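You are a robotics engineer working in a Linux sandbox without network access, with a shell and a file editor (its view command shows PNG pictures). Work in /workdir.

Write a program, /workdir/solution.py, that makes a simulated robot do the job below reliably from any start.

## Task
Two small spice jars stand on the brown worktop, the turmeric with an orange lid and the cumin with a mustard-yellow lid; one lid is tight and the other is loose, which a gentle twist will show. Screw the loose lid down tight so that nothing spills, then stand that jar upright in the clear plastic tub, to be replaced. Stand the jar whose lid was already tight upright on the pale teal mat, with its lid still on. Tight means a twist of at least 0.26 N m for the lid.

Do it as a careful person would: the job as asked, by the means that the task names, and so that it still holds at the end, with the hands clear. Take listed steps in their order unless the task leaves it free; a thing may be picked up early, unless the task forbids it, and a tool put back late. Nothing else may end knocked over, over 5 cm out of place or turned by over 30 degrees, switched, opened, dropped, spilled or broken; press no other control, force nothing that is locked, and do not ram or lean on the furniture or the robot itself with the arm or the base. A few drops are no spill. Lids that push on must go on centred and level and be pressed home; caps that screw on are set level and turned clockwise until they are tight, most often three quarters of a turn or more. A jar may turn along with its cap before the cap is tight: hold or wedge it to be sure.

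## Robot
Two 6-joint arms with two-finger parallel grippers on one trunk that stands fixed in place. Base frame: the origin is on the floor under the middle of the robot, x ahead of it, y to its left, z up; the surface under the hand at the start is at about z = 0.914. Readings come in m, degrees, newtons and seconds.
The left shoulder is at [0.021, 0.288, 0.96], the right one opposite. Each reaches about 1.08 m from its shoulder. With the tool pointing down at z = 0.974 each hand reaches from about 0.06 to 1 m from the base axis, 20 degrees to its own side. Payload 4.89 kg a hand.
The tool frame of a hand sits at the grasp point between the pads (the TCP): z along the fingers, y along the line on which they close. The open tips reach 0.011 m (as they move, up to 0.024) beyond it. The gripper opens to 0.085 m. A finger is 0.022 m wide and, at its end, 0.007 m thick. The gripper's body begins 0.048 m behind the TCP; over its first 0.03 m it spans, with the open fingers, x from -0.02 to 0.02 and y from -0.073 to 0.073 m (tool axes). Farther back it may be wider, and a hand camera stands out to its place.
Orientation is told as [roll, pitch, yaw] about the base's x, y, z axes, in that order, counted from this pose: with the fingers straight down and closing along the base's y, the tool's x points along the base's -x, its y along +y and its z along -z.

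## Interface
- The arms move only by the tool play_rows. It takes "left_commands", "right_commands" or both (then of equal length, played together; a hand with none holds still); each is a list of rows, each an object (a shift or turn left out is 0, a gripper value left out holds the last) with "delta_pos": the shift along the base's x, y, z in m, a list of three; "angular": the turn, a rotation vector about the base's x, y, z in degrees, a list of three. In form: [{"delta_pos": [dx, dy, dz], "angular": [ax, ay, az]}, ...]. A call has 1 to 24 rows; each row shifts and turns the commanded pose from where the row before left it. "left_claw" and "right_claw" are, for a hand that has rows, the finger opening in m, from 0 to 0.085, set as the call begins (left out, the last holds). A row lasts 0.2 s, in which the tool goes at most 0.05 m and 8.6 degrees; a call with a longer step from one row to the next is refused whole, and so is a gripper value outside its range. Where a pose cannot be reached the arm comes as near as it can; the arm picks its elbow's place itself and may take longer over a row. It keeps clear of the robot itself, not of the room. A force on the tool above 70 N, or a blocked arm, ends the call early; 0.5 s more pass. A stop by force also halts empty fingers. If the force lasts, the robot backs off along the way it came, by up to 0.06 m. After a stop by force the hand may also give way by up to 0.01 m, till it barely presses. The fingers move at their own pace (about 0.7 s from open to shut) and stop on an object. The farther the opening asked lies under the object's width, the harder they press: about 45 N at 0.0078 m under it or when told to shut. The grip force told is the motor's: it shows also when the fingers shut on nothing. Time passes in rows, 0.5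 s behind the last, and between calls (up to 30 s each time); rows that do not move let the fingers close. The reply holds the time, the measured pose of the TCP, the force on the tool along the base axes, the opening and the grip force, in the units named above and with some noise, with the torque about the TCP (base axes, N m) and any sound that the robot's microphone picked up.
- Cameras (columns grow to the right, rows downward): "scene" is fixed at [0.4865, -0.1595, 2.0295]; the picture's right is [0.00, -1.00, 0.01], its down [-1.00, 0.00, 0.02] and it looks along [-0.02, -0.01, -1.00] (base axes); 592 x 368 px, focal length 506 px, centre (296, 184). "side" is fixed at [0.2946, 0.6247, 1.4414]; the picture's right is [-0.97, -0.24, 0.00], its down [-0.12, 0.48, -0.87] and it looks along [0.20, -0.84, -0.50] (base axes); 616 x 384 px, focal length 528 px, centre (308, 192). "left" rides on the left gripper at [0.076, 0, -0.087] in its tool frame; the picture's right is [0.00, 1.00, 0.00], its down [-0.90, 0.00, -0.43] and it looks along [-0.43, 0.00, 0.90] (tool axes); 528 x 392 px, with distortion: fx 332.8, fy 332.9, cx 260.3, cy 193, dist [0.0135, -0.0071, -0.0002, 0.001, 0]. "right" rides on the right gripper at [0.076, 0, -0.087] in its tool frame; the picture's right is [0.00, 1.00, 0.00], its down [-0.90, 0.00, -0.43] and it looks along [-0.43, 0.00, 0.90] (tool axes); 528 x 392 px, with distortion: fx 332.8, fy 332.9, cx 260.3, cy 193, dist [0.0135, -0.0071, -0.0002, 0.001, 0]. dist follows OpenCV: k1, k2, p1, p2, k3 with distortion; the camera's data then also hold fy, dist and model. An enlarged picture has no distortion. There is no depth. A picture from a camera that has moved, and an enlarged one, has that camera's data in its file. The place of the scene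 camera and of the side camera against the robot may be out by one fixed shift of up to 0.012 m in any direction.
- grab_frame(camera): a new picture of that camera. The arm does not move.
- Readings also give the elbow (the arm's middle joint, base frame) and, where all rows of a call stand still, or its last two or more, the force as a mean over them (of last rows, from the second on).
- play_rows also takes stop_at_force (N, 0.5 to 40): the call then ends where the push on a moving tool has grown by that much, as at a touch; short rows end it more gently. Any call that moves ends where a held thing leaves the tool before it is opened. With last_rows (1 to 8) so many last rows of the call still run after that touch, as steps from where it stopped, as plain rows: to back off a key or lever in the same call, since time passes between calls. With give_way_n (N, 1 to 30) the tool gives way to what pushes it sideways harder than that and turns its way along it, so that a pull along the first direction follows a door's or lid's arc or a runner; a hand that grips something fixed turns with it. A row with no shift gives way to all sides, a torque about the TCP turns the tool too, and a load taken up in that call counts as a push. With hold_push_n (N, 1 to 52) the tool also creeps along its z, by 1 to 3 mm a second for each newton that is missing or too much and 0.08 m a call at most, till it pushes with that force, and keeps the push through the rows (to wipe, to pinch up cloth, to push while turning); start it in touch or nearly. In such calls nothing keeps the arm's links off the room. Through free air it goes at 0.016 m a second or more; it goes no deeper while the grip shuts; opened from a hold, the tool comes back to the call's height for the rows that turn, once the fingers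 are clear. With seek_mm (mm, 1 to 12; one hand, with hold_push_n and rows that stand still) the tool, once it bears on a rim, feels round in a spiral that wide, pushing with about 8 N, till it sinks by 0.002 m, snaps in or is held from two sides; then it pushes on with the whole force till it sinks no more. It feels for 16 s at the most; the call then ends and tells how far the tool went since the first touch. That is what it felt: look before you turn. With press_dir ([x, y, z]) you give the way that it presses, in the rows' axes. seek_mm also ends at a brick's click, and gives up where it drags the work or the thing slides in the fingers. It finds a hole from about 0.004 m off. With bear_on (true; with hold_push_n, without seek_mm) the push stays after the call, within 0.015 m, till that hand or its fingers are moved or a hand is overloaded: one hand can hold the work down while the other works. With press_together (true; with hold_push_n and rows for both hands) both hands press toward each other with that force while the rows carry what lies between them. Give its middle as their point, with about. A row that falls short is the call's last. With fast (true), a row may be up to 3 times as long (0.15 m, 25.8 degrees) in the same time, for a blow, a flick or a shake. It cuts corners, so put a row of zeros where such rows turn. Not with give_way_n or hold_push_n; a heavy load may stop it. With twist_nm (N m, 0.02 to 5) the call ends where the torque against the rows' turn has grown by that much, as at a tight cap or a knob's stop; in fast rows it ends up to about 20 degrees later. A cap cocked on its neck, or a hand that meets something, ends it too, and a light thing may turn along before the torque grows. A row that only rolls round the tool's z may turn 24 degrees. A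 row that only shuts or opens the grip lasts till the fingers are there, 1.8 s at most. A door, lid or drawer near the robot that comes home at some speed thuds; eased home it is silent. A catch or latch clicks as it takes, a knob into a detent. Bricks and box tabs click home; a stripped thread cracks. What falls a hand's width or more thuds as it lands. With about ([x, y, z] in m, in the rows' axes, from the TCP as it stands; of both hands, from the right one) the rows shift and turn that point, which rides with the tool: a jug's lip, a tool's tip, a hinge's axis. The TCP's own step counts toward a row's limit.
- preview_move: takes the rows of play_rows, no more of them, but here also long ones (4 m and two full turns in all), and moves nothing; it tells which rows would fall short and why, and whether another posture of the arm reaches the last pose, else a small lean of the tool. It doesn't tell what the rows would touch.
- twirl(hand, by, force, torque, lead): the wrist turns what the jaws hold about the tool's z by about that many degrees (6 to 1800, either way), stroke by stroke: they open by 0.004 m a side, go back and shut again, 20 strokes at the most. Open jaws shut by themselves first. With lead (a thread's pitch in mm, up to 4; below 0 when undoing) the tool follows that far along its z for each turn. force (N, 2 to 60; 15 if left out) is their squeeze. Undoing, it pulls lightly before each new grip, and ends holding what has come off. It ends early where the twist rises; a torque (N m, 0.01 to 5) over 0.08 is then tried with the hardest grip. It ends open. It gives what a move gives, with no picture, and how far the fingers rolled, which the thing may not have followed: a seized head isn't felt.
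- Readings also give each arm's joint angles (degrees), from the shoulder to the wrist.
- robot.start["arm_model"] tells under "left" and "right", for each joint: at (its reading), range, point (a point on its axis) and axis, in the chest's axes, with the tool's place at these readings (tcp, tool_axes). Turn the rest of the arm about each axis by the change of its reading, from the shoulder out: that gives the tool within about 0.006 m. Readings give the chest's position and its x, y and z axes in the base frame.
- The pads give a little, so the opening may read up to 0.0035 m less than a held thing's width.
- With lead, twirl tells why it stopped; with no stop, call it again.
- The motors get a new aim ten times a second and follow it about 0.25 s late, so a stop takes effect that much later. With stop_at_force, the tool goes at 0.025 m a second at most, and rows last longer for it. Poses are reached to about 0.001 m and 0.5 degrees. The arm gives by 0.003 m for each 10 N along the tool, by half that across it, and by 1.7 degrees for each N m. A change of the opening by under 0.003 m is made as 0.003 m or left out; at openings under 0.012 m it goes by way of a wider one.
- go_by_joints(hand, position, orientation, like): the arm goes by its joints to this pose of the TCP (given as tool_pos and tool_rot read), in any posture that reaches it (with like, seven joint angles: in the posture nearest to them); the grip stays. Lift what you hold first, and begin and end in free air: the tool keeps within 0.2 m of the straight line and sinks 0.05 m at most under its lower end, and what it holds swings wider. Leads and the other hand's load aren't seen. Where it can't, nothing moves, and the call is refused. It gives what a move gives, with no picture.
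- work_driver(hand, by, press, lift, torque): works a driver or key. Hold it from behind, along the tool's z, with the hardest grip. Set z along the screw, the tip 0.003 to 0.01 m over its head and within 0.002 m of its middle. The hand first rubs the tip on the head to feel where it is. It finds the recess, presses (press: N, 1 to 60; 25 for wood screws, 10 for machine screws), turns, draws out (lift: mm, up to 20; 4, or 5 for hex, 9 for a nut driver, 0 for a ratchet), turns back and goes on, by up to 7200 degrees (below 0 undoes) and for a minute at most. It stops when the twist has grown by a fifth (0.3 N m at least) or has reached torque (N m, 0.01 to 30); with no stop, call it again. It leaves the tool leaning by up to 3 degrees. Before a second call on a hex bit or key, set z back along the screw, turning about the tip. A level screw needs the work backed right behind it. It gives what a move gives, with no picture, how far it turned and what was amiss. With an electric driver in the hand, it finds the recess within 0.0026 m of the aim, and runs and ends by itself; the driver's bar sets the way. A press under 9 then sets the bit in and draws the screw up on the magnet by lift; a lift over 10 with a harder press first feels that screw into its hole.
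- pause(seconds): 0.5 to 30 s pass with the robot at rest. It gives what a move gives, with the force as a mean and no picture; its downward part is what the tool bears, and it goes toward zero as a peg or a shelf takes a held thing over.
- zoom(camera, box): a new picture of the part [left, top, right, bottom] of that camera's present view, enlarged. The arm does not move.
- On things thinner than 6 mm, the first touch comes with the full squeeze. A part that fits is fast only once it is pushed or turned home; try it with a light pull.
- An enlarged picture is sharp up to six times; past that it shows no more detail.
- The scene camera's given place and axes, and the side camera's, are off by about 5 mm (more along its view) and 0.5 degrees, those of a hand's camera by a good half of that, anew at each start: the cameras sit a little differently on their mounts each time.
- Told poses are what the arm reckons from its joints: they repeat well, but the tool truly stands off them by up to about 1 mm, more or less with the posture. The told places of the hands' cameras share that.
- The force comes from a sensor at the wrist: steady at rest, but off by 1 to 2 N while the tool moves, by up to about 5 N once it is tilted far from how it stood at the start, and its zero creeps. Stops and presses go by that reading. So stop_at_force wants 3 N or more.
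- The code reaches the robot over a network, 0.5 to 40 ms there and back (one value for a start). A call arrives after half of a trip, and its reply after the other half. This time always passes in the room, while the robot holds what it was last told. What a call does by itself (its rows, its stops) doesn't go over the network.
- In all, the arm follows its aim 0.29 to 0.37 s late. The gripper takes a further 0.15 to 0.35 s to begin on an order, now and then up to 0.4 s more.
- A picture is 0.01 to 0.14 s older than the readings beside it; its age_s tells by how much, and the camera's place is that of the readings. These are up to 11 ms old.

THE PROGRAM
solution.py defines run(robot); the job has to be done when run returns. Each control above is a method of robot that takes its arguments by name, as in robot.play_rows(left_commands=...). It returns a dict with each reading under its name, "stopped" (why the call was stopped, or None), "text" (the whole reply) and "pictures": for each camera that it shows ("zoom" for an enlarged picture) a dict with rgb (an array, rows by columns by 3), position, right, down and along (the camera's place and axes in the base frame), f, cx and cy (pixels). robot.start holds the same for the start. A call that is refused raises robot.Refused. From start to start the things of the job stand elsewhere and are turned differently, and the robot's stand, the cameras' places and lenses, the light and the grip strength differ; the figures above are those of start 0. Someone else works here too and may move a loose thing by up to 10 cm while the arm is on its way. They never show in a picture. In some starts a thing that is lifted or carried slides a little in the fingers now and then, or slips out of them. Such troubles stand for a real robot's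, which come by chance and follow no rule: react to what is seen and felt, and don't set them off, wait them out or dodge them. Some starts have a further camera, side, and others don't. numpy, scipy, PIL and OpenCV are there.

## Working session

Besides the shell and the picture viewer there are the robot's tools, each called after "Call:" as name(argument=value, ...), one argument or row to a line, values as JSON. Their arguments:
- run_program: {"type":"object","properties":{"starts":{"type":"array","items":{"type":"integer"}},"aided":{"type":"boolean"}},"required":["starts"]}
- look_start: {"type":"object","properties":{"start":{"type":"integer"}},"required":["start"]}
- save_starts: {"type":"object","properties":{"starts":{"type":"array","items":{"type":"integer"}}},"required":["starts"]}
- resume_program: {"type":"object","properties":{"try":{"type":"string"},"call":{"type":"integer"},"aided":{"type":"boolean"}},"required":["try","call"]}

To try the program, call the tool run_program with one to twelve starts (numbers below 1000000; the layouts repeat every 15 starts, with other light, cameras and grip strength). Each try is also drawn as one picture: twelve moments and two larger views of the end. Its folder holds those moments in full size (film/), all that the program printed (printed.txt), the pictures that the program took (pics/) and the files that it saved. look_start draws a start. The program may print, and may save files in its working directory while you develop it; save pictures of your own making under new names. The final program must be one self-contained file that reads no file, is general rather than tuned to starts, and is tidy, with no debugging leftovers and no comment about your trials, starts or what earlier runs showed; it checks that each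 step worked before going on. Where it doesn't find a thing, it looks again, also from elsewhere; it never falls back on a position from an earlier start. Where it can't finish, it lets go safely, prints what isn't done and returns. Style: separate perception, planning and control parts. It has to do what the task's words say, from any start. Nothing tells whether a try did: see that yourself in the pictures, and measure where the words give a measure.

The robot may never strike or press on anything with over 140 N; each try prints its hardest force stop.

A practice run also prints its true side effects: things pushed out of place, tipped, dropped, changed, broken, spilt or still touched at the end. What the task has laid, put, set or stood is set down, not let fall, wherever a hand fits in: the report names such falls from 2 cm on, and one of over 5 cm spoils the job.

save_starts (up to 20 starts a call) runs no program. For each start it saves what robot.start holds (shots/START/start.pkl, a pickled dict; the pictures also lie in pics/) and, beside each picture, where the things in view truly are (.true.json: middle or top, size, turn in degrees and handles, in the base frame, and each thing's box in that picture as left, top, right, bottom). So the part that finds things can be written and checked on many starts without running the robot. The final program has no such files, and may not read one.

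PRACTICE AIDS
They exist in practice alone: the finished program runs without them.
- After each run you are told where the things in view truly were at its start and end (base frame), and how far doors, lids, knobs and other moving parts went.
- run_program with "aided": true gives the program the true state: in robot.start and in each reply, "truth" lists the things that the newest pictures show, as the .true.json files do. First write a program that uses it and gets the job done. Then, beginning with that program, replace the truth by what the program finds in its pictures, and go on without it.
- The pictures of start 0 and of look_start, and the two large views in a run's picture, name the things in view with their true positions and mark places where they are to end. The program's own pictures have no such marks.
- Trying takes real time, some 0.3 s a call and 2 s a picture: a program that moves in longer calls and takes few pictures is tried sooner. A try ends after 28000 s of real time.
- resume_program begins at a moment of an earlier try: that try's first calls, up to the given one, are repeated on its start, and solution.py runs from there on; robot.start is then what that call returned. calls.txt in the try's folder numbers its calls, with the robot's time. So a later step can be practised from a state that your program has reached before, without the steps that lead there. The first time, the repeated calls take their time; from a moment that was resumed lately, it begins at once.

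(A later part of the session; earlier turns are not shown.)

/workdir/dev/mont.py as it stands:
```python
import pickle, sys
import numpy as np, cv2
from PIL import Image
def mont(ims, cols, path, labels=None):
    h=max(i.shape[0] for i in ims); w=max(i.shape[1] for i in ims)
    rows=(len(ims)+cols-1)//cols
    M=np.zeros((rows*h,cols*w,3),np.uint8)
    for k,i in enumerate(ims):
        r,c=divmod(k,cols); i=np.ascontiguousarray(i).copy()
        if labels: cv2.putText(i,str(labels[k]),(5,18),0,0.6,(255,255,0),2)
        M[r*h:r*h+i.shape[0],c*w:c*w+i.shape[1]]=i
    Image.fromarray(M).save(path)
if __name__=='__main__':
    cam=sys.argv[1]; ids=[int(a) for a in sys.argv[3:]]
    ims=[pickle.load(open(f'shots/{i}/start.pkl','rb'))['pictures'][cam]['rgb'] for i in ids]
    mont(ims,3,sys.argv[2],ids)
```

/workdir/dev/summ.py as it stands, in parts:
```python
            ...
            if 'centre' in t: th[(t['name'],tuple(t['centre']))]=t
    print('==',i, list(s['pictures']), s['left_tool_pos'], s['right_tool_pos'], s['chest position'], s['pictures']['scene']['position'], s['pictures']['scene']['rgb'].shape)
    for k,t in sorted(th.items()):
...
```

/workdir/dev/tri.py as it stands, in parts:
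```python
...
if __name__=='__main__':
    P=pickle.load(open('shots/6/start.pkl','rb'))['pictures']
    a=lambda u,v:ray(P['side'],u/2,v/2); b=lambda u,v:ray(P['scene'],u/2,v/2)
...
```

```bash
cd /workdir; cat > solution.py <<'E'
import numpy as np, pickle, os
from scipy.spatial.transform import Rotation as Rot
np.set_printoptions(precision=4,suppress=True,linewidth=170)
R0=np.diag([-1.,1,-1])
def down_R(yaw): return Rot.from_euler('z',yaw,degrees=True).as_matrix()@R0
def side_R(psi,tilt=3):
    psi,tilt=np.radians([psi,tilt])
    z=np.array([np.cos(psi)*np.cos(tilt),np.sin(psi)*np.cos(tilt),-np.sin(tilt)])
    y=np.array([np.sin(psi),-np.cos(psi),0]); return np.c_[np.cross(y,z),y,z]
def rpy(M): return [float(a) for a in Rot.from_matrix(M@R0).as_euler('xyz',degrees=True)]
class B:
    def __init__(s,robot): s.r=robot; s.last=robot.start
    def call(s,name,show=False,**k):
        o=getattr(s.r,name)(**k)
        if 'left_tool_pos' in o and 'right_tool_pos' in o: s.last=o
        elif 'left_tool_pos' in o or 'right_tool_pos' in o: s.last={**s.last,**o}
        if show: print('---',name,'\n',o['text'],'\n keys',list(o),'pics',list(o.get('pictures',{})))
        return o
    def pose(s,h): return np.array(s.last[h+'_tool_pos']), Rot.from_euler('xyz',s.last[h+'_tool_rot'],degrees=True).as_matrix()@R0
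    def rep(s,h,tag=''):
        l=s.last; print(tag,h,'t',l['t'],l[h+'_tool_pos'],l[h+'_tool_rot'],'F',l[h+'_wrist_force'],'T',l[h+'_ft_torque'],'w',l[h+'_width'],l[h+'_grip_force'],'stop',l['stopped'])
    def move(s,h,p=None,M=None,step=.03,turn=8,claw=None,show=False,**k):
        P,Q=s.pose(h); d=np.zeros(3) if p is None else np.array(p)-P
        a=np.zeros(3) if M is None else Rot.from_matrix(M@Q.T).as_rotvec(degrees=True)
        n=int(max(1,np.ceil(np.linalg.norm(d)/step),np.ceil(np.linalg.norm(a)/turn)))
        rows=[{'delta_pos':list(map(float,d/n)),'angular':list(map(float,a/n))}]*n
        if claw is not None: k[h+'_claw']=claw
        for i in range(0,n,24):
            o=s.call('play_rows',show=show,**{h+'_commands':rows[i:i+24]},**k)
            if o['stopped']: break
        s.rep(h,'move'); return o
    def grip(s,h,w,n=1,show=False):
        o=s.call('play_rows',show=show,**{h+'_commands':[{}]*n,h+'_claw':w}); s.rep(h,'grip'); return o
def jars(o):
    return [t for t in o['truth'] if t['name'] in('lid','spice jar') and t.get('size',[1])[0]<.05]
def run(robot):
    print(os.getcwd(), os.listdir('.'), os.path.exists('/workdir/dev/kin.py'), [a for a in dir(robot) if a[0]!='_'])
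    b=B(robot); T=robot.start['truth']
    if isinstance(T,dict): print(T.keys())
    lids=[t for t in T if t['name']=='lid' and t['size'][0]<.05]
    loose=max(lids,key=lambda t:t['centre'][2]); J=np.array(loose['centre']); print(J)
    tub=[t for t in T if t['name']=='notions tub' and 'centre' in t][0]['centre']
    edge=tub[0]-.078
    W=np.array([edge+.045,tub[1]+.2]); psi=-20
    b.move('left',[.38,.28,1.16],show=True)
    M=side_R(psi); st=np.r_[W,.95]-M[:,2]*.12+[0,.08,.08]
    o=b.call('go_by_joints',show=True,hand='left',position=list(map(float,st)),orientation=rpy(M),like=[41,17,0,126,53,-111,0])
    b.call('grab_frame',show=True,camera='side'); b.call('grab_frame',camera='scene')
    b.move('right',[.48,-.1,1.2])
    b.move('right',[J[0],J[1],1.06],claw=.065)
    b.call('zoom',show=True,camera='right',box=[130,150,390,345])
    b.call('zoom',camera='side',box=[130,130,290,290])
    b.move('right',[J[0],J[1],.985],step=.015,show=True)
    b.call('zoom',camera='side',box=[130,130,290,290])
    b.grip('right',.035,show=True)
    b.call('zoom',camera='side',box=[130,130,290,290])
    b.move('right',[J[0],J[1],.997],step=.006)
    b.call('pause',seconds=.5,show=True)
    b.move('right',[W[0],W[1],.997],down_R(psi),step=.02)
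    b.move('right',[W[0],W[1],.975],step=.003,stop_at_force=4,show=True)
    b.grip('right',.06)
    b.move('right',[W[0],W[1],1.012],step=.01)
    b.move('left',np.r_[W,.947]-M[:,2]*.08,M,step=.02,show=True)
    b.move('left',np.r_[W,.947],M,step=.01,stop_at_force=8,show=True)
    b.grip('left',.03)
    b.call('grab_frame',camera='side'); o=b.call('grab_frame',camera='left'); print(jars(o))
    b.grip('right',.03,show=True)
    for i in range(14):
        o=b.call('play_rows',right_commands=[{'angular':[0,0,-5]}]*2,twist_nm=.15); b.rep('right'); b.rep('left'); print(jars(o) if 'truth' in o else None)
        if o['stopped']: break
    b.call('grab_frame',camera='side')
E
```

```text
(no output)
```

Call:
run_program(
  starts=[0],
  aided=true,
)

```text
start 0: the program ran to its end; ended at 37 s after 26 calls; force stops 0; side effects: spice is still touched; spice/cap is still touched; picture: runs/002_start0/film.png
truly, at the start (base frame, m): spice jar middle [0.612, -0.015, 0.964], turned 102.0 degrees; notions tub top [0.49, -0.25, 0.918], turned -94.0 degrees; spice jar middle [0.538, 0.089, 0.964], turned -126.0 degrees; drying mat middle [0.68, -0.455, 0.917], turned -90.0 degrees; lid middle [0.538, 0.089, 1.008], turned -126.0 degrees; lid middle [0.612, -0.015, 1.011], turned 102.0 degrees; pitcher lid middle [0.721, -0.247, 1.171], turned -62.0 degrees; glass jar middle [0.65, -0.412, 1.012], turned -90.0 degrees; notions tub middle [0.49, -0.25, 0.939], turned -90.0 degrees; water pitcher middle [0.712, -0.231, 1.039], turned -62.0 degrees; mixing bowl middle [0.805, -0.472, 1.074], turned -90.0 degrees; lid middle [0.91, 0.065, 1.048], turned -80.0 degrees; coffee jug middle [0.821, -0.1, 1.02], turned 180.0 degrees; cooking pot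 middle [0.805, -0.472, 0.99], turned -90.0 degrees; coffee canister middle [0.91, 0.065, 0.983], turned -80.0 degrees; coffee machine lid middle [0.888, -0.099, 1.22], turned to -0.0 degrees (shut 0.0, open 100.0)
truly, at the end (base frame, m): spice jar middle [0.458, -0.05, 0.964], turned 83.0 degrees; notions tub top [0.49, -0.25, 0.918], turned -94.0 degrees; spice jar middle [0.538, 0.089, 0.964], turned -126.0 degrees; drying mat middle [0.68, -0.455, 0.917], turned -90.0 degrees; lid middle [0.458, -0.05, 1.012], turned 78.0 degrees; lid middle [0.538, 0.089, 1.008], turned -126.0 degrees; notions tub middle [0.49, -0.25, 0.939], turned -90.0 degrees; pan cupboard drawer middle [0.619, -0.056, 0.764], slid to 0.0 (shut 0.0, open 0.38); water pitcher middle [0.712, -0.231, 1.039], turned -62.0 degrees; coffee machine switch middle [0.765, -0.158, 0.932], turned to -7.0 degrees (shut -7.0, open 7.0); pitcher lid middle [0.721, -0.247, 1.171], turned -62.0 degrees; coffee jug middle [0.821, -0.1, 1.02], turned 180.0 degrees; glass jar middle [0.65, -0.412, 1.012], turned -90.0 degrees; corner cupboard drawer middle [0.621, -0.403, 0.766], slid to 0.0 (shut 0.0, open 0.38)
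truly, parts that move: coffee machine lid turns from 0 (shut) to 100 (open) degrees: -0 at the start, -0 to -0 on the way, -0 at the end; coffee machine switch turns from -7 (shut) to 7 (open) degrees: -7 at the start, -7 to -7 on the way, -7 at the end; pan cupboard drawer slides from 0 (shut) to 380 (open) mm: 0 at the start, 0 to 0 on the way, 0 at the end; corner cupboard drawer slides from 0 (shut) to 380 (open) mm: 0 at the start, 0 to 0 on the way, 0 at the end
: 0, 'foot_top_z': [0.999, 1.017]}]
--- play_rows 
 t: 36.1
left_tool_pos: [0.4573, -0.0497, 0.947]
left_tool_rot: [-1.4, 86.9, 158.6]
left_wrist_force: [-2.7, -3.1, -4.6]
left_mean force: [-2.51, -2.65, -4.49]
left_ft_torque: [-0.19, -0.73, 0.34]
left_width: 0.0412
left_grip_force: 44.4
left_joint angles: [47.7, 20.8, 0.0, 118.4, 45.7, -117.6, 1.6]
left_elbow: [0.1571, 0.303, 1.3572]
right_tool_pos: [0.4575, -0.0495, 1.0123]
right_tool_rot: [0.2, -0.1, -19.9]
right_wrist_force: [0.8, 1.6, -0.2]
right_mean force: [0.8, 1.46, -0.3]
right_ft_torque: [-0.15, 0.07, -0.02]
right_width: 0.0384
right_grip_force: 43.7
right_joint angles: [28.7, 7.4, 0.0, 101.6, 109.3, 90.0, 48.6]
right_elbow: [0.105, -0.388, 1.381]
right joints allow a turn about the tool's z of: [120.0, -220.0]
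chest position: [0.0002, 0.0001, 0.9602]
chest axes: [[1.0, 0.0, 0.0], [0.0, 1.0, 0.0], [0.0, 0.0, 1.0]] 
 keys ['stopped', 'text', 't', 'left_tool_pos', 'left_tool_rot', 'left_wrist_force', 'left_mean force', 'left_ft_torque', 'left_width', 'left_grip_force', 'left_joint angles', 'left_elbow', 'right_tool_pos', 'right_tool_rot', 'right_wrist_force', 'right_mean force', 'right_ft_torque', 'right_width', 'right_grip_force', 'right_joint angles', 'right_elbow', "right joints allow a turn about the tool's z of", 'chest position', 'chest axes', 'truth', 'pictures'] pics []
grip right t 36.1 [0.4575, -0.0495, 1.0123] [0.2, -0.1, -19.9] F [0.8, 1.6, -0.2] T [-0.15, 0.07, -0.02] w 0.0384 43.7 stop None
 right t 37.2 [0.4576, -0.0493, 1.0131] [0.2, -0.2, -25.0] F [0.5, 0.2, 0.5] T [-0.06, 0.05, 0.01] w 0.0384 43.8 stop stopped in row 2 (right hand): the torque grew by the amount asked; the commanded pose is now the measured one
 left t 37.2 [0.4573, -0.0496, 0.947] [-0.5, 86.9, 159.4] F [-2.6, -1.9, -4.2] T [-0.2, -0.72, 0.37] w 0.0412 44.2 stop stopped in row 2 (right hand): the torque grew by the amount asked; the commanded pose is now the measured one
[{'name': 'spice jar', 'centre': [0.458, -0.05, 0.964], 'size': [0.043, 0.043, 0.1], 'yaw': 83.0, 'tilt': 0, 'foot_top_z': [0.914, 1.014]}, {'name': 'spice jar', 'centre': [0.538, 0.089, 0.964], 'size': [0.043, 0.043, 0.1], 'yaw': -126.0, 'tilt': 0, 'foot_top_z': [0.914, 1.014]}, {'name': 'lid', 'centre': [0.458, -0.05, 1.012], 'size': [0.039, 0.039, 0.018], 'yaw': 78.0, 'tilt': 0, 'foot_top_z': [1.003, 1.021]}, {'name': 'lid', 'centre': [0.538, 0.089, 1.008], 'size': [0.039, 0.039, 0.018], 'yaw': -126.0, 'tilt': 0, 'foot_top_z': [0.999, 1.017]}]
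```

```bash
cd /workdir/runs/002_start0; ls . pics film; cat calls.txt; grep -v -E "elbow|chest|keys" printed.txt | cut -c1-260
```

```text
.:
calls.txt
film
film.png
pics
printed.txt
solution.py

film:
00_0s.png
01_7s.png
02_7s.png
03_7s.png
04_14s.png
05_14s.png
06_21s.png
07_21s.png
08_28s.png
09_34s.png
10_34s.png
11_37s.png

pics:
000_left.json
000_left.png
000_right.json
000_right.png
000_scene.json
000_scene.png
000_side.json
000_side.png
004_side.json
004_side.png
005_scene.json
005_scene.png
008_zoom.json
008_zoom.png
009_zoom.json
009_zoom.png
012_zoom.json
012_zoom.png
014_zoom.json
014_zoom.png
027_side.json
027_side.png
028_left.json
028_left.png
031_side.json
031_side.png
1 2.4 s play_rows
2 7.4 s go_by_joints
3 7.4 s grab_frame
4 7.4 s grab_frame
5 10.0 s play_rows
6 12.3 s play_rows
7 12.3 s zoom
8 12.4 s zoom
9 14.3 s play_rows
10 14.4 s zoom
11 16.6 s play_rows
12 16.6 s zoom
13 18.0 s play_rows
14 19.0 s pause
15 21.3 s play_rows
16 23.3 s play_rows
17 24.7 s play_rows
18 26.0 s play_rows
19 28.1 s play_rows
20 32.1 s play_rows
21 33.8 s play_rows
22 33.9 s grab_frame
23 33.9 s grab_frame
24 36.1 s play_rows
25 37.2 s play_rows
26 37.2 s grab_frame
/workdir/runs/002_start0 ['.link', 'solution.py', 'printed.txt', 'pics'] True ['Refused', 'start']
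[ 0.612 -0.015  1.011]
--- play_rows 
 t: 2.4
left_tool_pos: [0.3798, 0.2799, 1.1592]
left_tool_rot: [-0.1, -0.1, 0.0]
left_wrist_force: [0.2, 0.0, -0.4]
left_ft_torque: [0.0, 0.04, 0.0]
left_width: 0.0851
left_grip_force: 0.0
left_joint angles: [1.0, -23.1, 0.0, 105.8, 82.8, 89.9, 1.0]
right_tool_pos: [0.4951, -0.3633, 1.2099]
right_tool_rot: [0.0, -0.1, 0.0]
right_wrist_force: [-0.1, -0.1, 0.2]
right_ft_torque: [0.02, -0.01, 0.0]
right_width: 0.0851
right_grip_force: 0.1
right_joint angles: [-10.4, -9.2, 0.0, 88.6, 79.4, 90.0, -10.4]
left joints allow a turn about the tool's z of: [170.0, -170.0]
move left t 2.4 [0.3798, 0.2799, 1.1592] [-0.1, -0.1, 0.0] F [0.2, 0.0, -0.4] T [0.0, 0.04, 0.0] w 0.0851 0.0 stop None
--- go_by_joints 
 t: 7.4
left_tool_pos: [0.3444, 0.0705, 1.0367]
left_tool_rot: [-0.4, 86.9, 159.5]
left_wrist_force: [-2.6, -2.6, -4.5]
left_ft_torque: [-0.21, -0.7, 0.43]
left_width: 0.0851
left_grip_force: 0.1
left_joint angles: [48.4, -10.1, 0.0, 135.8, 32.2, -118.3, 1.7]
right_tool_pos: [0.4952, -0.3634, 1.2098]
right_tool_rot: [0.0, -0.1, 0.0]
right_wrist_force: [0.1, 0.0, 0.1]
right_ft_torque: [0.0, 0.02, 0.0]
right_width: 0.0851
right_grip_force: 0.1
right_joint angles: [-10.4, -9.2, 0.0, 88.6, 79.4, 90.0, -10.4]
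--- grab_frame 
 taken 
move right t 10.0 [0.4798, -0.0993, 1.2002] [-0.1, 0.0, 0.0] F [0.2, 0.3, -0.1] T [-0.04, 0.0, 0.01] w 0.0851 0.2 stop None
move right t 12.3 [0.6117, -0.0153, 1.0603] [-0.1, 0.0, 0.0] F [0.2, 1.5, -0.1] T [-0.22, 0.02, 0.01] w 0.0652 0.2 stop None
--- zoom 
 2.02 times; it has an f, cx and cy of its own 
--- play_rows 
 t: 14.3
left_tool_pos: [0.3444, 0.0705, 1.0366]
left_tool_rot: [-0.4, 86.9, 159.5]
left_wrist_force: [-2.5, -2.5, -4.5]
left_ft_torque: [-0.2, -0.71, 0.42]
left_width: 0.0851
left_grip_force: 0.0
left_joint angles: [48.4, -10.1, 0.0, 135.8, 32.2, -118.3, 1.7]
right_tool_pos: [0.612, -0.0152, 0.9843]
right_tool_rot: [-0.1, 0.0, 0.0]
right_wrist_force: [0.1, 1.0, 0.1]
right_ft_torque: [-0.14, 0.02, 0.01]
right_width: 0.0652
right_grip_force: 0.0
right_joint angles: [25.0, 27.4, 0.0, 79.1, 106.5, 90.1, 25.0]
right joints allow a turn about the tool's z of: [150.0, -200.0]
move right t 14.3 [0.612, -0.0152, 0.9843] [-0.1, 0.0, 0.0] F [0.1, 1.0, 0.1] T [-0.14, 0.02, 0.01] w 0.0652 0.0 stop None
--- play_rows 
 t: 16.6
left_tool_pos: [0.3444, 0.0705, 1.0366]
left_tool_rot: [-0.4, 86.9, 159.5]
left_wrist_force: [-2.2, -2.6, -4.5]
left_mean force: [-2.38, -2.65, -4.61]
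left_ft_torque: [-0.19, -0.71, 0.42]
left_width: 0.0851
left_grip_force: 0.0
left_joint angles: [48.4, -10.1, 0.0, 135.8, 32.2, -118.3, 1.7]
right_tool_pos: [0.6113, -0.0154, 0.9841]
right_tool_rot: [-0.1, -0.1, 0.0]
right_wrist_force: [0.3, 1.0, 0.3]
right_mean force: [0.35, 0.85, 0.11]
right_ft_torque: [-0.15, 0.04, 0.02]
right_width: 0.0431
right_grip_force: 43.7
right_joint angles: [25.0, 27.3, 0.0, 79.2, 106.5, 90.1, 25.0]
right joints allow a turn about the tool's z of: [150.0, -200.0]
grip right t 16.6 [0.6113, -0.0154, 0.9841] [-0.1, -0.1, 0.0] F [0.3, 1.0, 0.3] T [-0.15, 0.04, 0.02] w 0.0431 43.7 stop None
move right t 18.0 [0.6119, -0.0155, 0.9974] [-0.1, 0.0, 0.0] F [0.4, 1.1, -2.2] T [-0.16, 0.06, -0.01] w 0.0431 43.0 stop None
--- pause 
 t: 19.0
left_tool_pos: [0.3444, 0.0705, 1.0366]
left_tool_rot: [-0.4, 86.9, 159.5]
left_wrist_force: [-2.5, -2.7, -4.6]
left_mean force: [-2.39, -2.62, -4.58]
left_ft_torque: [-0.2, -0.72, 0.44]
left_width: 0.0851
left_grip_force: 0.2
left_joint angles: [48.4, -10.1, 0.0, 135.8, 32.2, -118.3, 1.7]
right_tool_pos: [0.6119, -0.0155, 0.9974]
right_tool_rot: [-0.1, 0.0, 0.0]
right_wrist_force: [0.4, 0.7, -2.1]
right_mean force: [0.62, 0.71, -2.05]
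right_ft_torque: [-0.11, 0.05, -0.01]
right_width: 0.0431
right_grip_force: 42.8
right_joint angles: [25.0, 26.9, 0.0, 77.9, 104.7, 90.1, 25.0]
move right t 21.3 [0.4572, -0.0502, 0.9977] [0.2, -0.1, -19.9] F [0.8, 0.9, -1.6] T [-0.12, 0.12, 0.0] w 0.0431 41.8 stop None
--- play_rows 
 t: 23.3
left_tool_pos: [0.3444, 0.0705, 1.0366]
left_tool_rot: [-0.4, 86.9, 159.5]
left_wrist_force: [-2.4, -2.6, -4.5]
left_ft_torque: [-0.19, -0.7, 0.43]
left_width: 0.0851
left_grip_force: 0.0
left_joint angles: [48.4, -10.1, 0.0, 135.8, 32.2, -118.3, 1.7]
right_tool_pos: [0.4571, -0.05, 0.9847]
right_tool_rot: [0.2, -0.1, -19.9]
right_wrist_force: [0.7, 0.5, 1.5]
right_ft_torque: [-0.1, 0.12, 0.0]
right_width: 0.0428
right_grip_force: 41.4
right_joint angles: [28.7, 8.8, 0.0, 104.4, 113.4, 90.0, 48.6]
right joints allow a turn about the tool's z of: [120.0, -220.0]
stopped in row 7 (right hand): the force on the tool changed by as much as was asked; the commanded pose now lies on the row's line, as far along as the tool got 
move right t 23.3 [0.4571, -0.05, 0.9847] [0.2, -0.1, -19.9] F [0.7, 0.5, 1.5] T [-0.1, 0.12, 0.0] w 0.0428 41.4 stop stopped in row 7 (right hand): the force on the tool changed by as much as was asked; the commanded pose now lies on the row's line, as far al
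grip right t 24.7 [0.4571, -0.05, 0.9847] [0.2, -0.1, -19.9] F [0.6, 0.5, 0.4] T [-0.09, 0.09, 0.0] w 0.0599 0.0 stop None
move right t 26.0 [0.4573, -0.0499, 1.0121] [0.2, -0.1, -19.9] F [0.5, 0.7, -0.8] T [-0.1, 0.07, -0.01] w 0.0599 0.0 stop None
--- play_rows 
 t: 28.1
left_tool_pos: [0.3817, -0.0227, 0.951]
left_tool_rot: [0.1, 86.9, 160.1]
left_wrist_force: [-1.9, -2.2, -4.7]
left_ft_torque: [-0.21, -0.71, 0.34]
left_width: 0.0851
left_grip_force: 0.1
left_joint angles: [54.2, 15.0, 0.0, 126.5, 47.8, -124.1, 2.1]
right_tool_pos: [0.4573, -0.05, 1.012]
right_tool_rot: [0.2, -0.1, -19.9]
right_wrist_force: [0.8, 0.7, -0.7]
right_ft_torque: [-0.11, 0.12, -0.01]
right_width: 0.0599
right_grip_force: 0.0
right_joint angles: [28.7, 7.4, 0.0, 101.7, 109.3, 90.0, 48.6]
left joints allow a turn about the tool's z of: [170.0, -170.0]
move left t 28.1 [0.3817, -0.0227, 0.951] [0.1, 86.9, 160.1] F [-1.9, -2.2, -4.7] T [-0.21, -0.71, 0.34] w 0.0851 0.1 stop None
--- play_rows 
 t: 32.1
left_tool_pos: [0.4574, -0.0496, 0.947]
left_tool_rot: [-0.6, 86.9, 159.4]
left_wrist_force: [-2.1, -2.0, -4.6]
left_ft_torque: [-0.22, -0.71, 0.33]
left_width: 0.0851
left_grip_force: 0.1
left_joint angles: [47.7, 20.8, 0.0, 118.4, 45.7, -117.6, 1.6]
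right_tool_pos: [0.4573, -0.0499, 1.012]
right_tool_rot: [0.2, -0.1, -19.9]
right_wrist_force: [0.5, 0.6, -0.5]
right_ft_torque: [-0.09, 0.07, -0.01]
right_width: 0.0599
right_grip_force: 0.1
right_joint angles: [28.7, 7.4, 0.0, 101.7, 109.3, 90.0, 48.6]
left joints allow a turn about the tool's z of: [170.0, -170.0]
move left t 32.1 [0.4574, -0.0496, 0.947] [-0.6, 86.9, 159.4] F [-2.1, -2.0, -4.6] T [-0.22, -0.71, 0.33] w 0.0851 0.1 stop None
grip left t 33.8 [0.4574, -0.0495, 0.947] [-0.5, 86.9, 159.4] F [-2.1, -1.7, -4.3] T [-0.2, -0.68, 0.3] w 0.0412 44.6 stop None
[{'name': 'spice jar', 'centre': [0.458, -0.05, 0.964], 'size': [0.043, 0.043, 0.1], 'yaw': 83.0, 'tilt': 0, 'foot_top_z': [0.914, 1.014]}, {'name': 'spice jar', 'centre': [0.538, 0.089, 0.964], 'size': [0.043, 0.043, 0.1], 'yaw': -126.0, 'tilt': 0, 'foot_top_
--- play_rows 
 t: 36.1
left_tool_pos: [0.4573, -0.0497, 0.947]
left_tool_rot: [-1.4, 86.9, 158.6]
left_wrist_force: [-2.7, -3.1, -4.6]
left_mean force: [-2.51, -2.65, -4.49]
left_ft_torque: [-0.19, -0.73, 0.34]
left_width: 0.0412
left_grip_force: 44.4
left_joint angles: [47.7, 20.8, 0.0, 118.4, 45.7, -117.6, 1.6]
right_tool_pos: [0.4575, -0.0495, 1.0123]
right_tool_rot: [0.2, -0.1, -19.9]
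right_wrist_force: [0.8, 1.6, -0.2]
right_mean force: [0.8, 1.46, -0.3]
right_ft_torque: [-0.15, 0.07, -0.02]
right_width: 0.0384
right_grip_force: 43.7
right_joint angles: [28.7, 7.4, 0.0, 101.6, 109.3, 90.0, 48.6]
right joints allow a turn about the tool's z of: [120.0, -220.0]
grip right t 36.1 [0.4575, -0.0495, 1.0123] [0.2, -0.1, -19.9] F [0.8, 1.6, -0.2] T [-0.15, 0.07, -0.02] w 0.0384 43.7 stop None
 right t 37.2 [0.4576, -0.0493, 1.0131] [0.2, -0.2, -25.0] F [0.5, 0.2, 0.5] T [-0.06, 0.05, 0.01] w 0.0384 43.8 stop stopped in row 2 (right hand): the torque grew by the amount asked; the commanded pose is now the measured one
 left t 37.2 [0.4573, -0.0496, 0.947] [-0.5, 86.9, 159.4] F [-2.6, -1.9, -4.2] T [-0.2, -0.72, 0.37] w 0.0412 44.2 stop stopped in row 2 (right hand): the torque grew by the amount asked; the commanded pose is now the measured one
[{'name': 'spice jar', 'centre': [0.458, -0.05, 0.964], 'size': [0.043, 0.043, 0.1], 'yaw': 83.0, 'tilt': 0, 'foot_top_z': [0.914, 1.014]}, {'name': 'spice jar', 'centre': [0.538, 0.089, 0.964], 'size': [0.043, 0.043, 0.1], 'yaw': -126.0, 'tilt': 0, 'foot_top_
```

View /workdir/runs/002_start0/film.png

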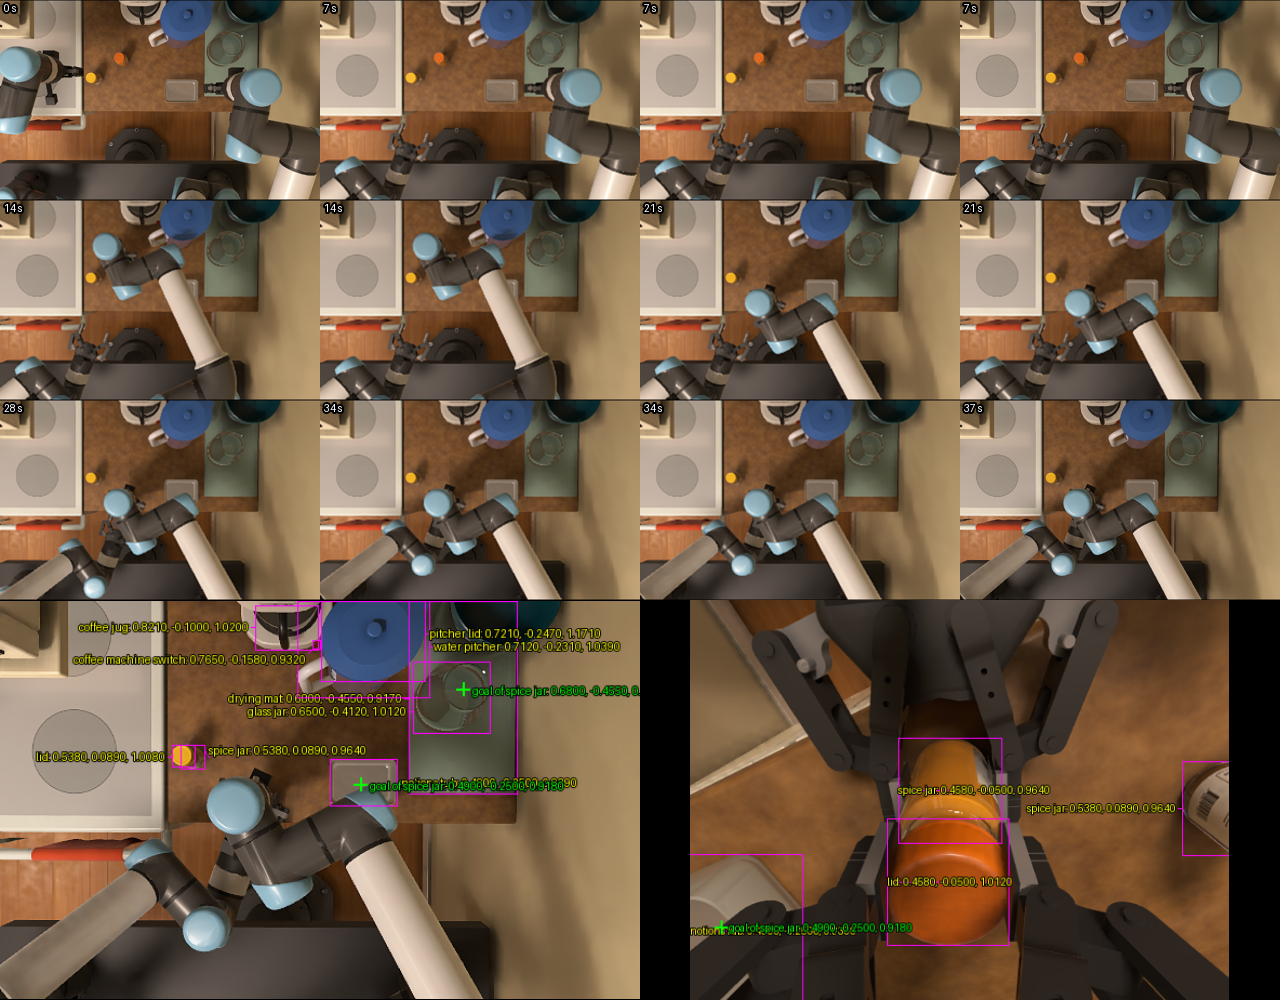

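```bash
cd /workdir; cat > dev/mp.py <<'E'
import sys, numpy as np
sys.path.insert(0,'/workdir/dev')
from mont import mont
from PIL import Image
import os
fs=sys.argv[3:]
mont([np.array(Image.open(f).convert('RGB')) for f in fs],int(sys.argv[2]),sys.argv[1],[os.path.basename(f)[:-4] for f in fs])
E
python3 dev/mp.py dev/m1.png 3 runs/002_start0/pics/{004_side,008_zoom,009_zoom,012_zoom,014_zoom,027_side,028_left,031_side}.png
```

```text
(no output)
```

View /workdir/dev/m1.png

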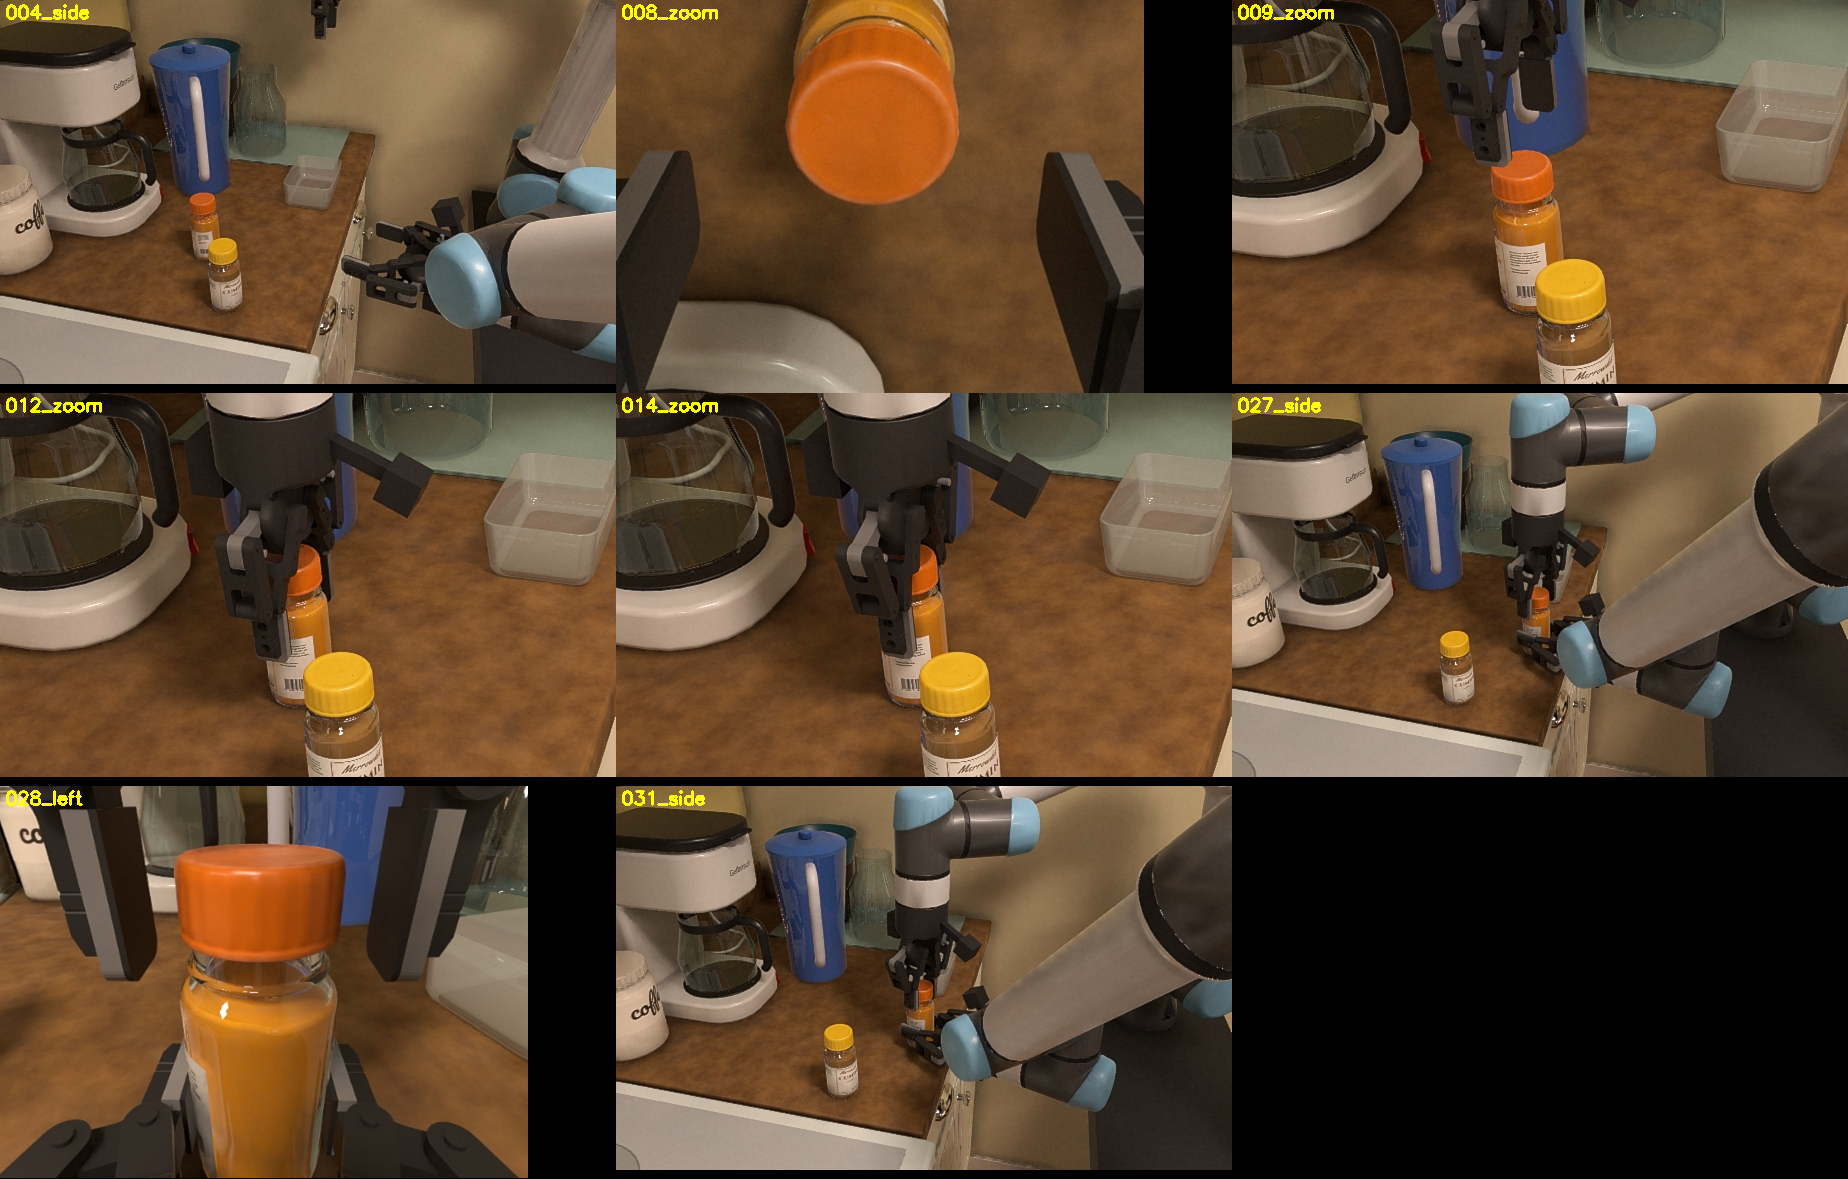

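```bash
cd /workdir; sed '/^def run(robot)/,$d' solution.py > dev/base.py; cat >> dev/base.py <<'E'
def js(o):
    return [(t['name'][:3],t['centre'],t['yaw'],t['tilt']) for t in jars(o)] if 'truth' in o else None
E
cat dev/base.py > solution.py; cat >> solution.py <<'E'
def run(robot):
    b=B(robot); b.last=b.call('pause',seconds=.5)
    P,Q=b.pose('right')
    b.move('right',[P[0],P[1],1.021],down_R(40))
    b.grip('right',.03); b.call('grab_frame',camera='left')
    for i in range(30):
        o=b.call('play_rows',right_commands=[{'angular':[0,0,-5]}]*(1 if i<4 else 2),twist_nm=.3); b.rep('right'); b.rep('left'); print(js(o))
        if i%5==0: b.call('grab_frame',camera='left')
        if o['stopped']: break
    b.call('grab_frame',camera='left')
E
```

```text
(no output)
```

Call:
resume_program(
  try="002_start0",
  call=23,
  aided=true,
)

```text
start 0: the program ran to its end; ended at 72 s after 41 calls; force stops 0; side effects: spice is still touched; spice/cap is still touched; picture: runs/003_start0/film.png
truly, at the start (base frame, m): spice jar middle [0.612, -0.015, 0.964], turned 102.0 degrees; notions tub top [0.49, -0.25, 0.918], turned -94.0 degrees; spice jar middle [0.538, 0.089, 0.964], turned -126.0 degrees; drying mat middle [0.68, -0.455, 0.917], turned -90.0 degrees; lid middle [0.538, 0.089, 1.008], turned -126.0 degrees; lid middle [0.612, -0.015, 1.011], turned 102.0 degrees; pitcher lid middle [0.721, -0.247, 1.171], turned -62.0 degrees; glass jar middle [0.65, -0.412, 1.012], turned -90.0 degrees; notions tub middle [0.49, -0.25, 0.939], turned -90.0 degrees; water pitcher middle [0.712, -0.231, 1.039], turned -62.0 degrees; mixing bowl middle [0.805, -0.472, 1.074], turned -90.0 degrees; lid middle [0.91, 0.065,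 1.048], turned -80.0 degrees; coffee jug middle [0.821, -0.1, 1.02], turned 180.0 degrees; cooking pot middle [0.805, -0.472, 0.99], turned -90.0 degrees; coffee canister middle [0.91, 0.065, 0.983], turned -80.0 degrees; coffee machine lid middle [0.888, -0.099, 1.22], turned to -0.0 degrees (shut 0.0, open 100.0)
truly, at the end (base frame, m): spice jar middle [0.46, -0.056, 0.966], turned 83.0 degrees; notions tub top [0.49, -0.25, 0.918], turned -94.0 degrees; spice jar middle [0.538, 0.089, 0.964], turned -126.0 degrees; drying mat middle [0.68, -0.455, 0.917], turned -90.0 degrees; lid middle [0.46, -0.057, 1.011], turned -106.0 degrees; lid middle [0.538, 0.089, 1.008], turned -126.0 degrees; notions tub middle [0.49, -0.25, 0.939], turned -90.0 degrees; pan cupboard drawer middle [0.619, -0.056, 0.764], slid to 0.0 (shut 0.0, open 0.38); water pitcher middle [0.712, -0.231, 1.039], turned -62.0 degrees; coffee machine switch middle [0.765, -0.158, 0.932], turned to -7.0 degrees (shut -7.0, open 7.0); pitcher lid middle [0.721, -0.247, 1.171], turned -62.0 degrees; coffee jug middle [0.821, -0.1, 1.02], turned 180.0 degrees; glass jar middle [0.65, -0.412, 1.012], turned -90.0 degrees; corner cupboard drawer middle [0.621, -0.403, 0.766], slid to 0.0 (shut 0.0, open 0.38)
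truly, parts that move: coffee machine lid turns from 0 (shut) to 100 (open) degrees: -0 at the start, -0 to -0 on the way, -0 at the end; coffee machine switch turns from -7 (shut) to 7 (open) degrees: -7 at the start, -7 to -7 on the way, -7 at the end; pan cupboard drawer slides from 0 (shut) to 380 (open) mm: 0 at the start, 0 to 0 on the way, 0 at the end; corner cupboard drawer slides from 0 (shut) to 380 (open) mm: 0 at the start, 0 to 0 on the way, 0 at the end
 -147.9] F [1.3, 10.9, -0.2] T [-0.02, -0.16, 0.03] w 0.0389 44.0 stop None
 left t 67.5 [0.4577, -0.0523, 0.9485] [-14.9, 86.3, 144.8] F [-2.9, -12.6, -0.2] T [0.51, -0.56, 0.26] w 0.0412 44.5 stop None
[('spi', [0.458, -0.053, 0.965], 83.0, 1), ('spi', [0.538, 0.089, 0.964], -126.0, 0), ('lid', [0.459, -0.054, 1.011], -105.0, 1), ('lid', [0.538, 0.089, 1.008], -126.0, 0)]
 right t 68.4 [0.4606, -0.0541, 1.02] [-1.6, 0.3, -147.9] F [-0.6, 12.4, -0.1] T [0.01, -0.17, 0.03] w 0.0389 43.8 stop None
 left t 68.4 [0.4579, -0.0528, 0.9486] [-15.8, 86.3, 143.9] F [-1.7, -13.7, -2.0] T [0.51, -0.61, 0.27] w 0.0412 45.0 stop None
[('spi', [0.459, -0.054, 0.965], 83.0, 1), ('spi', [0.538, 0.089, 0.964], -126.0, 0), ('lid', [0.459, -0.055, 1.011], -105.0, 1), ('lid', [0.538, 0.089, 1.008], -126.0, 0)]
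 right t 69.4 [0.4609, -0.0546, 1.0199] [-1.8, 0.5, -148.3] F [-1.0, 13.0, 0.0] T [-0.03, -0.01, 0.03] w 0.0389 43.6 stop None
 left t 69.4 [0.4582, -0.053, 0.9486] [-19.0, 86.2, 140.7] F [-0.7, -14.7, -1.8] T [0.63, -0.64, 0.27] w 0.0412 44.8 stop None
[('spi', [0.459, -0.054, 0.965], 83.0, 2), ('spi', [0.538, 0.089, 0.964], -126.0, 0), ('lid', [0.459, -0.055, 1.011], -106.0, 2), ('lid', [0.538, 0.089, 1.008], -126.0, 0)]
 right t 70.3 [0.461, -0.0548, 1.0199] [-1.9, 0.5, -148.3] F [-1.1, 13.6, 0.1] T [0.01, 0.02, 0.02] w 0.0389 44.2 stop None
 left t 70.3 [0.4583, -0.0531, 0.9486] [-19.3, 86.1, 140.3] F [-0.6, -15.4, -1.6] T [0.64, -0.63, 0.29] w 0.0412 45.0 stop None
[('spi', [0.459, -0.054, 0.965], 83.0, 2), ('spi', [0.538, 0.089, 0.964], -126.0, 0), ('lid', [0.46, -0.055, 1.011], -106.0, 2), ('lid', [0.538, 0.089, 1.008], -126.0, 0)]
 right t 71.2 [0.4611, -0.0557, 1.0198] [-2.3, 0.5, -148.6] F [0.0, 16.3, -0.1] T [-0.11, 0.1, -0.01] w 0.0389 44.4 stop None
 left t 71.2 [0.4583, -0.0538, 0.9485] [-20.6, 85.9, 139.0] F [-0.6, -16.8, -2.0] T [0.76, -0.61, 0.26] w 0.0412 45.0 stop None
[('spi', [0.459, -0.055, 0.965], 83.0, 2), ('spi', [0.538, 0.089, 0.964], -126.0, 0), ('lid', [0.46, -0.056, 1.011], -106.0, 2), ('lid', [0.538, 0.089, 1.008], -126.0, 0)]
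 right t 72.4 [0.4617, -0.0568, 1.02] [-2.5, 0.6, -148.8] F [-1.1, 18.8, 0.1] T [0.04, 0.18, 0.0] w 0.0389 43.9 stop None
 left t 72.4 [0.4589, -0.0546, 0.9486] [-22.0, 85.9, 137.5] F [0.5, -19.7, -1.7] T [0.85, -0.59, 0.25] w 0.0412 44.3 stop None
[('spi', [0.46, -0.055, 0.966], 83.0, 2), ('spi', [0.538, 0.089, 0.964], -126.0, 0), ('lid', [0.46, -0.057, 1.011], -106.0, 2), ('lid', [0.538, 0.089, 1.008], -126.0, 0)]
```

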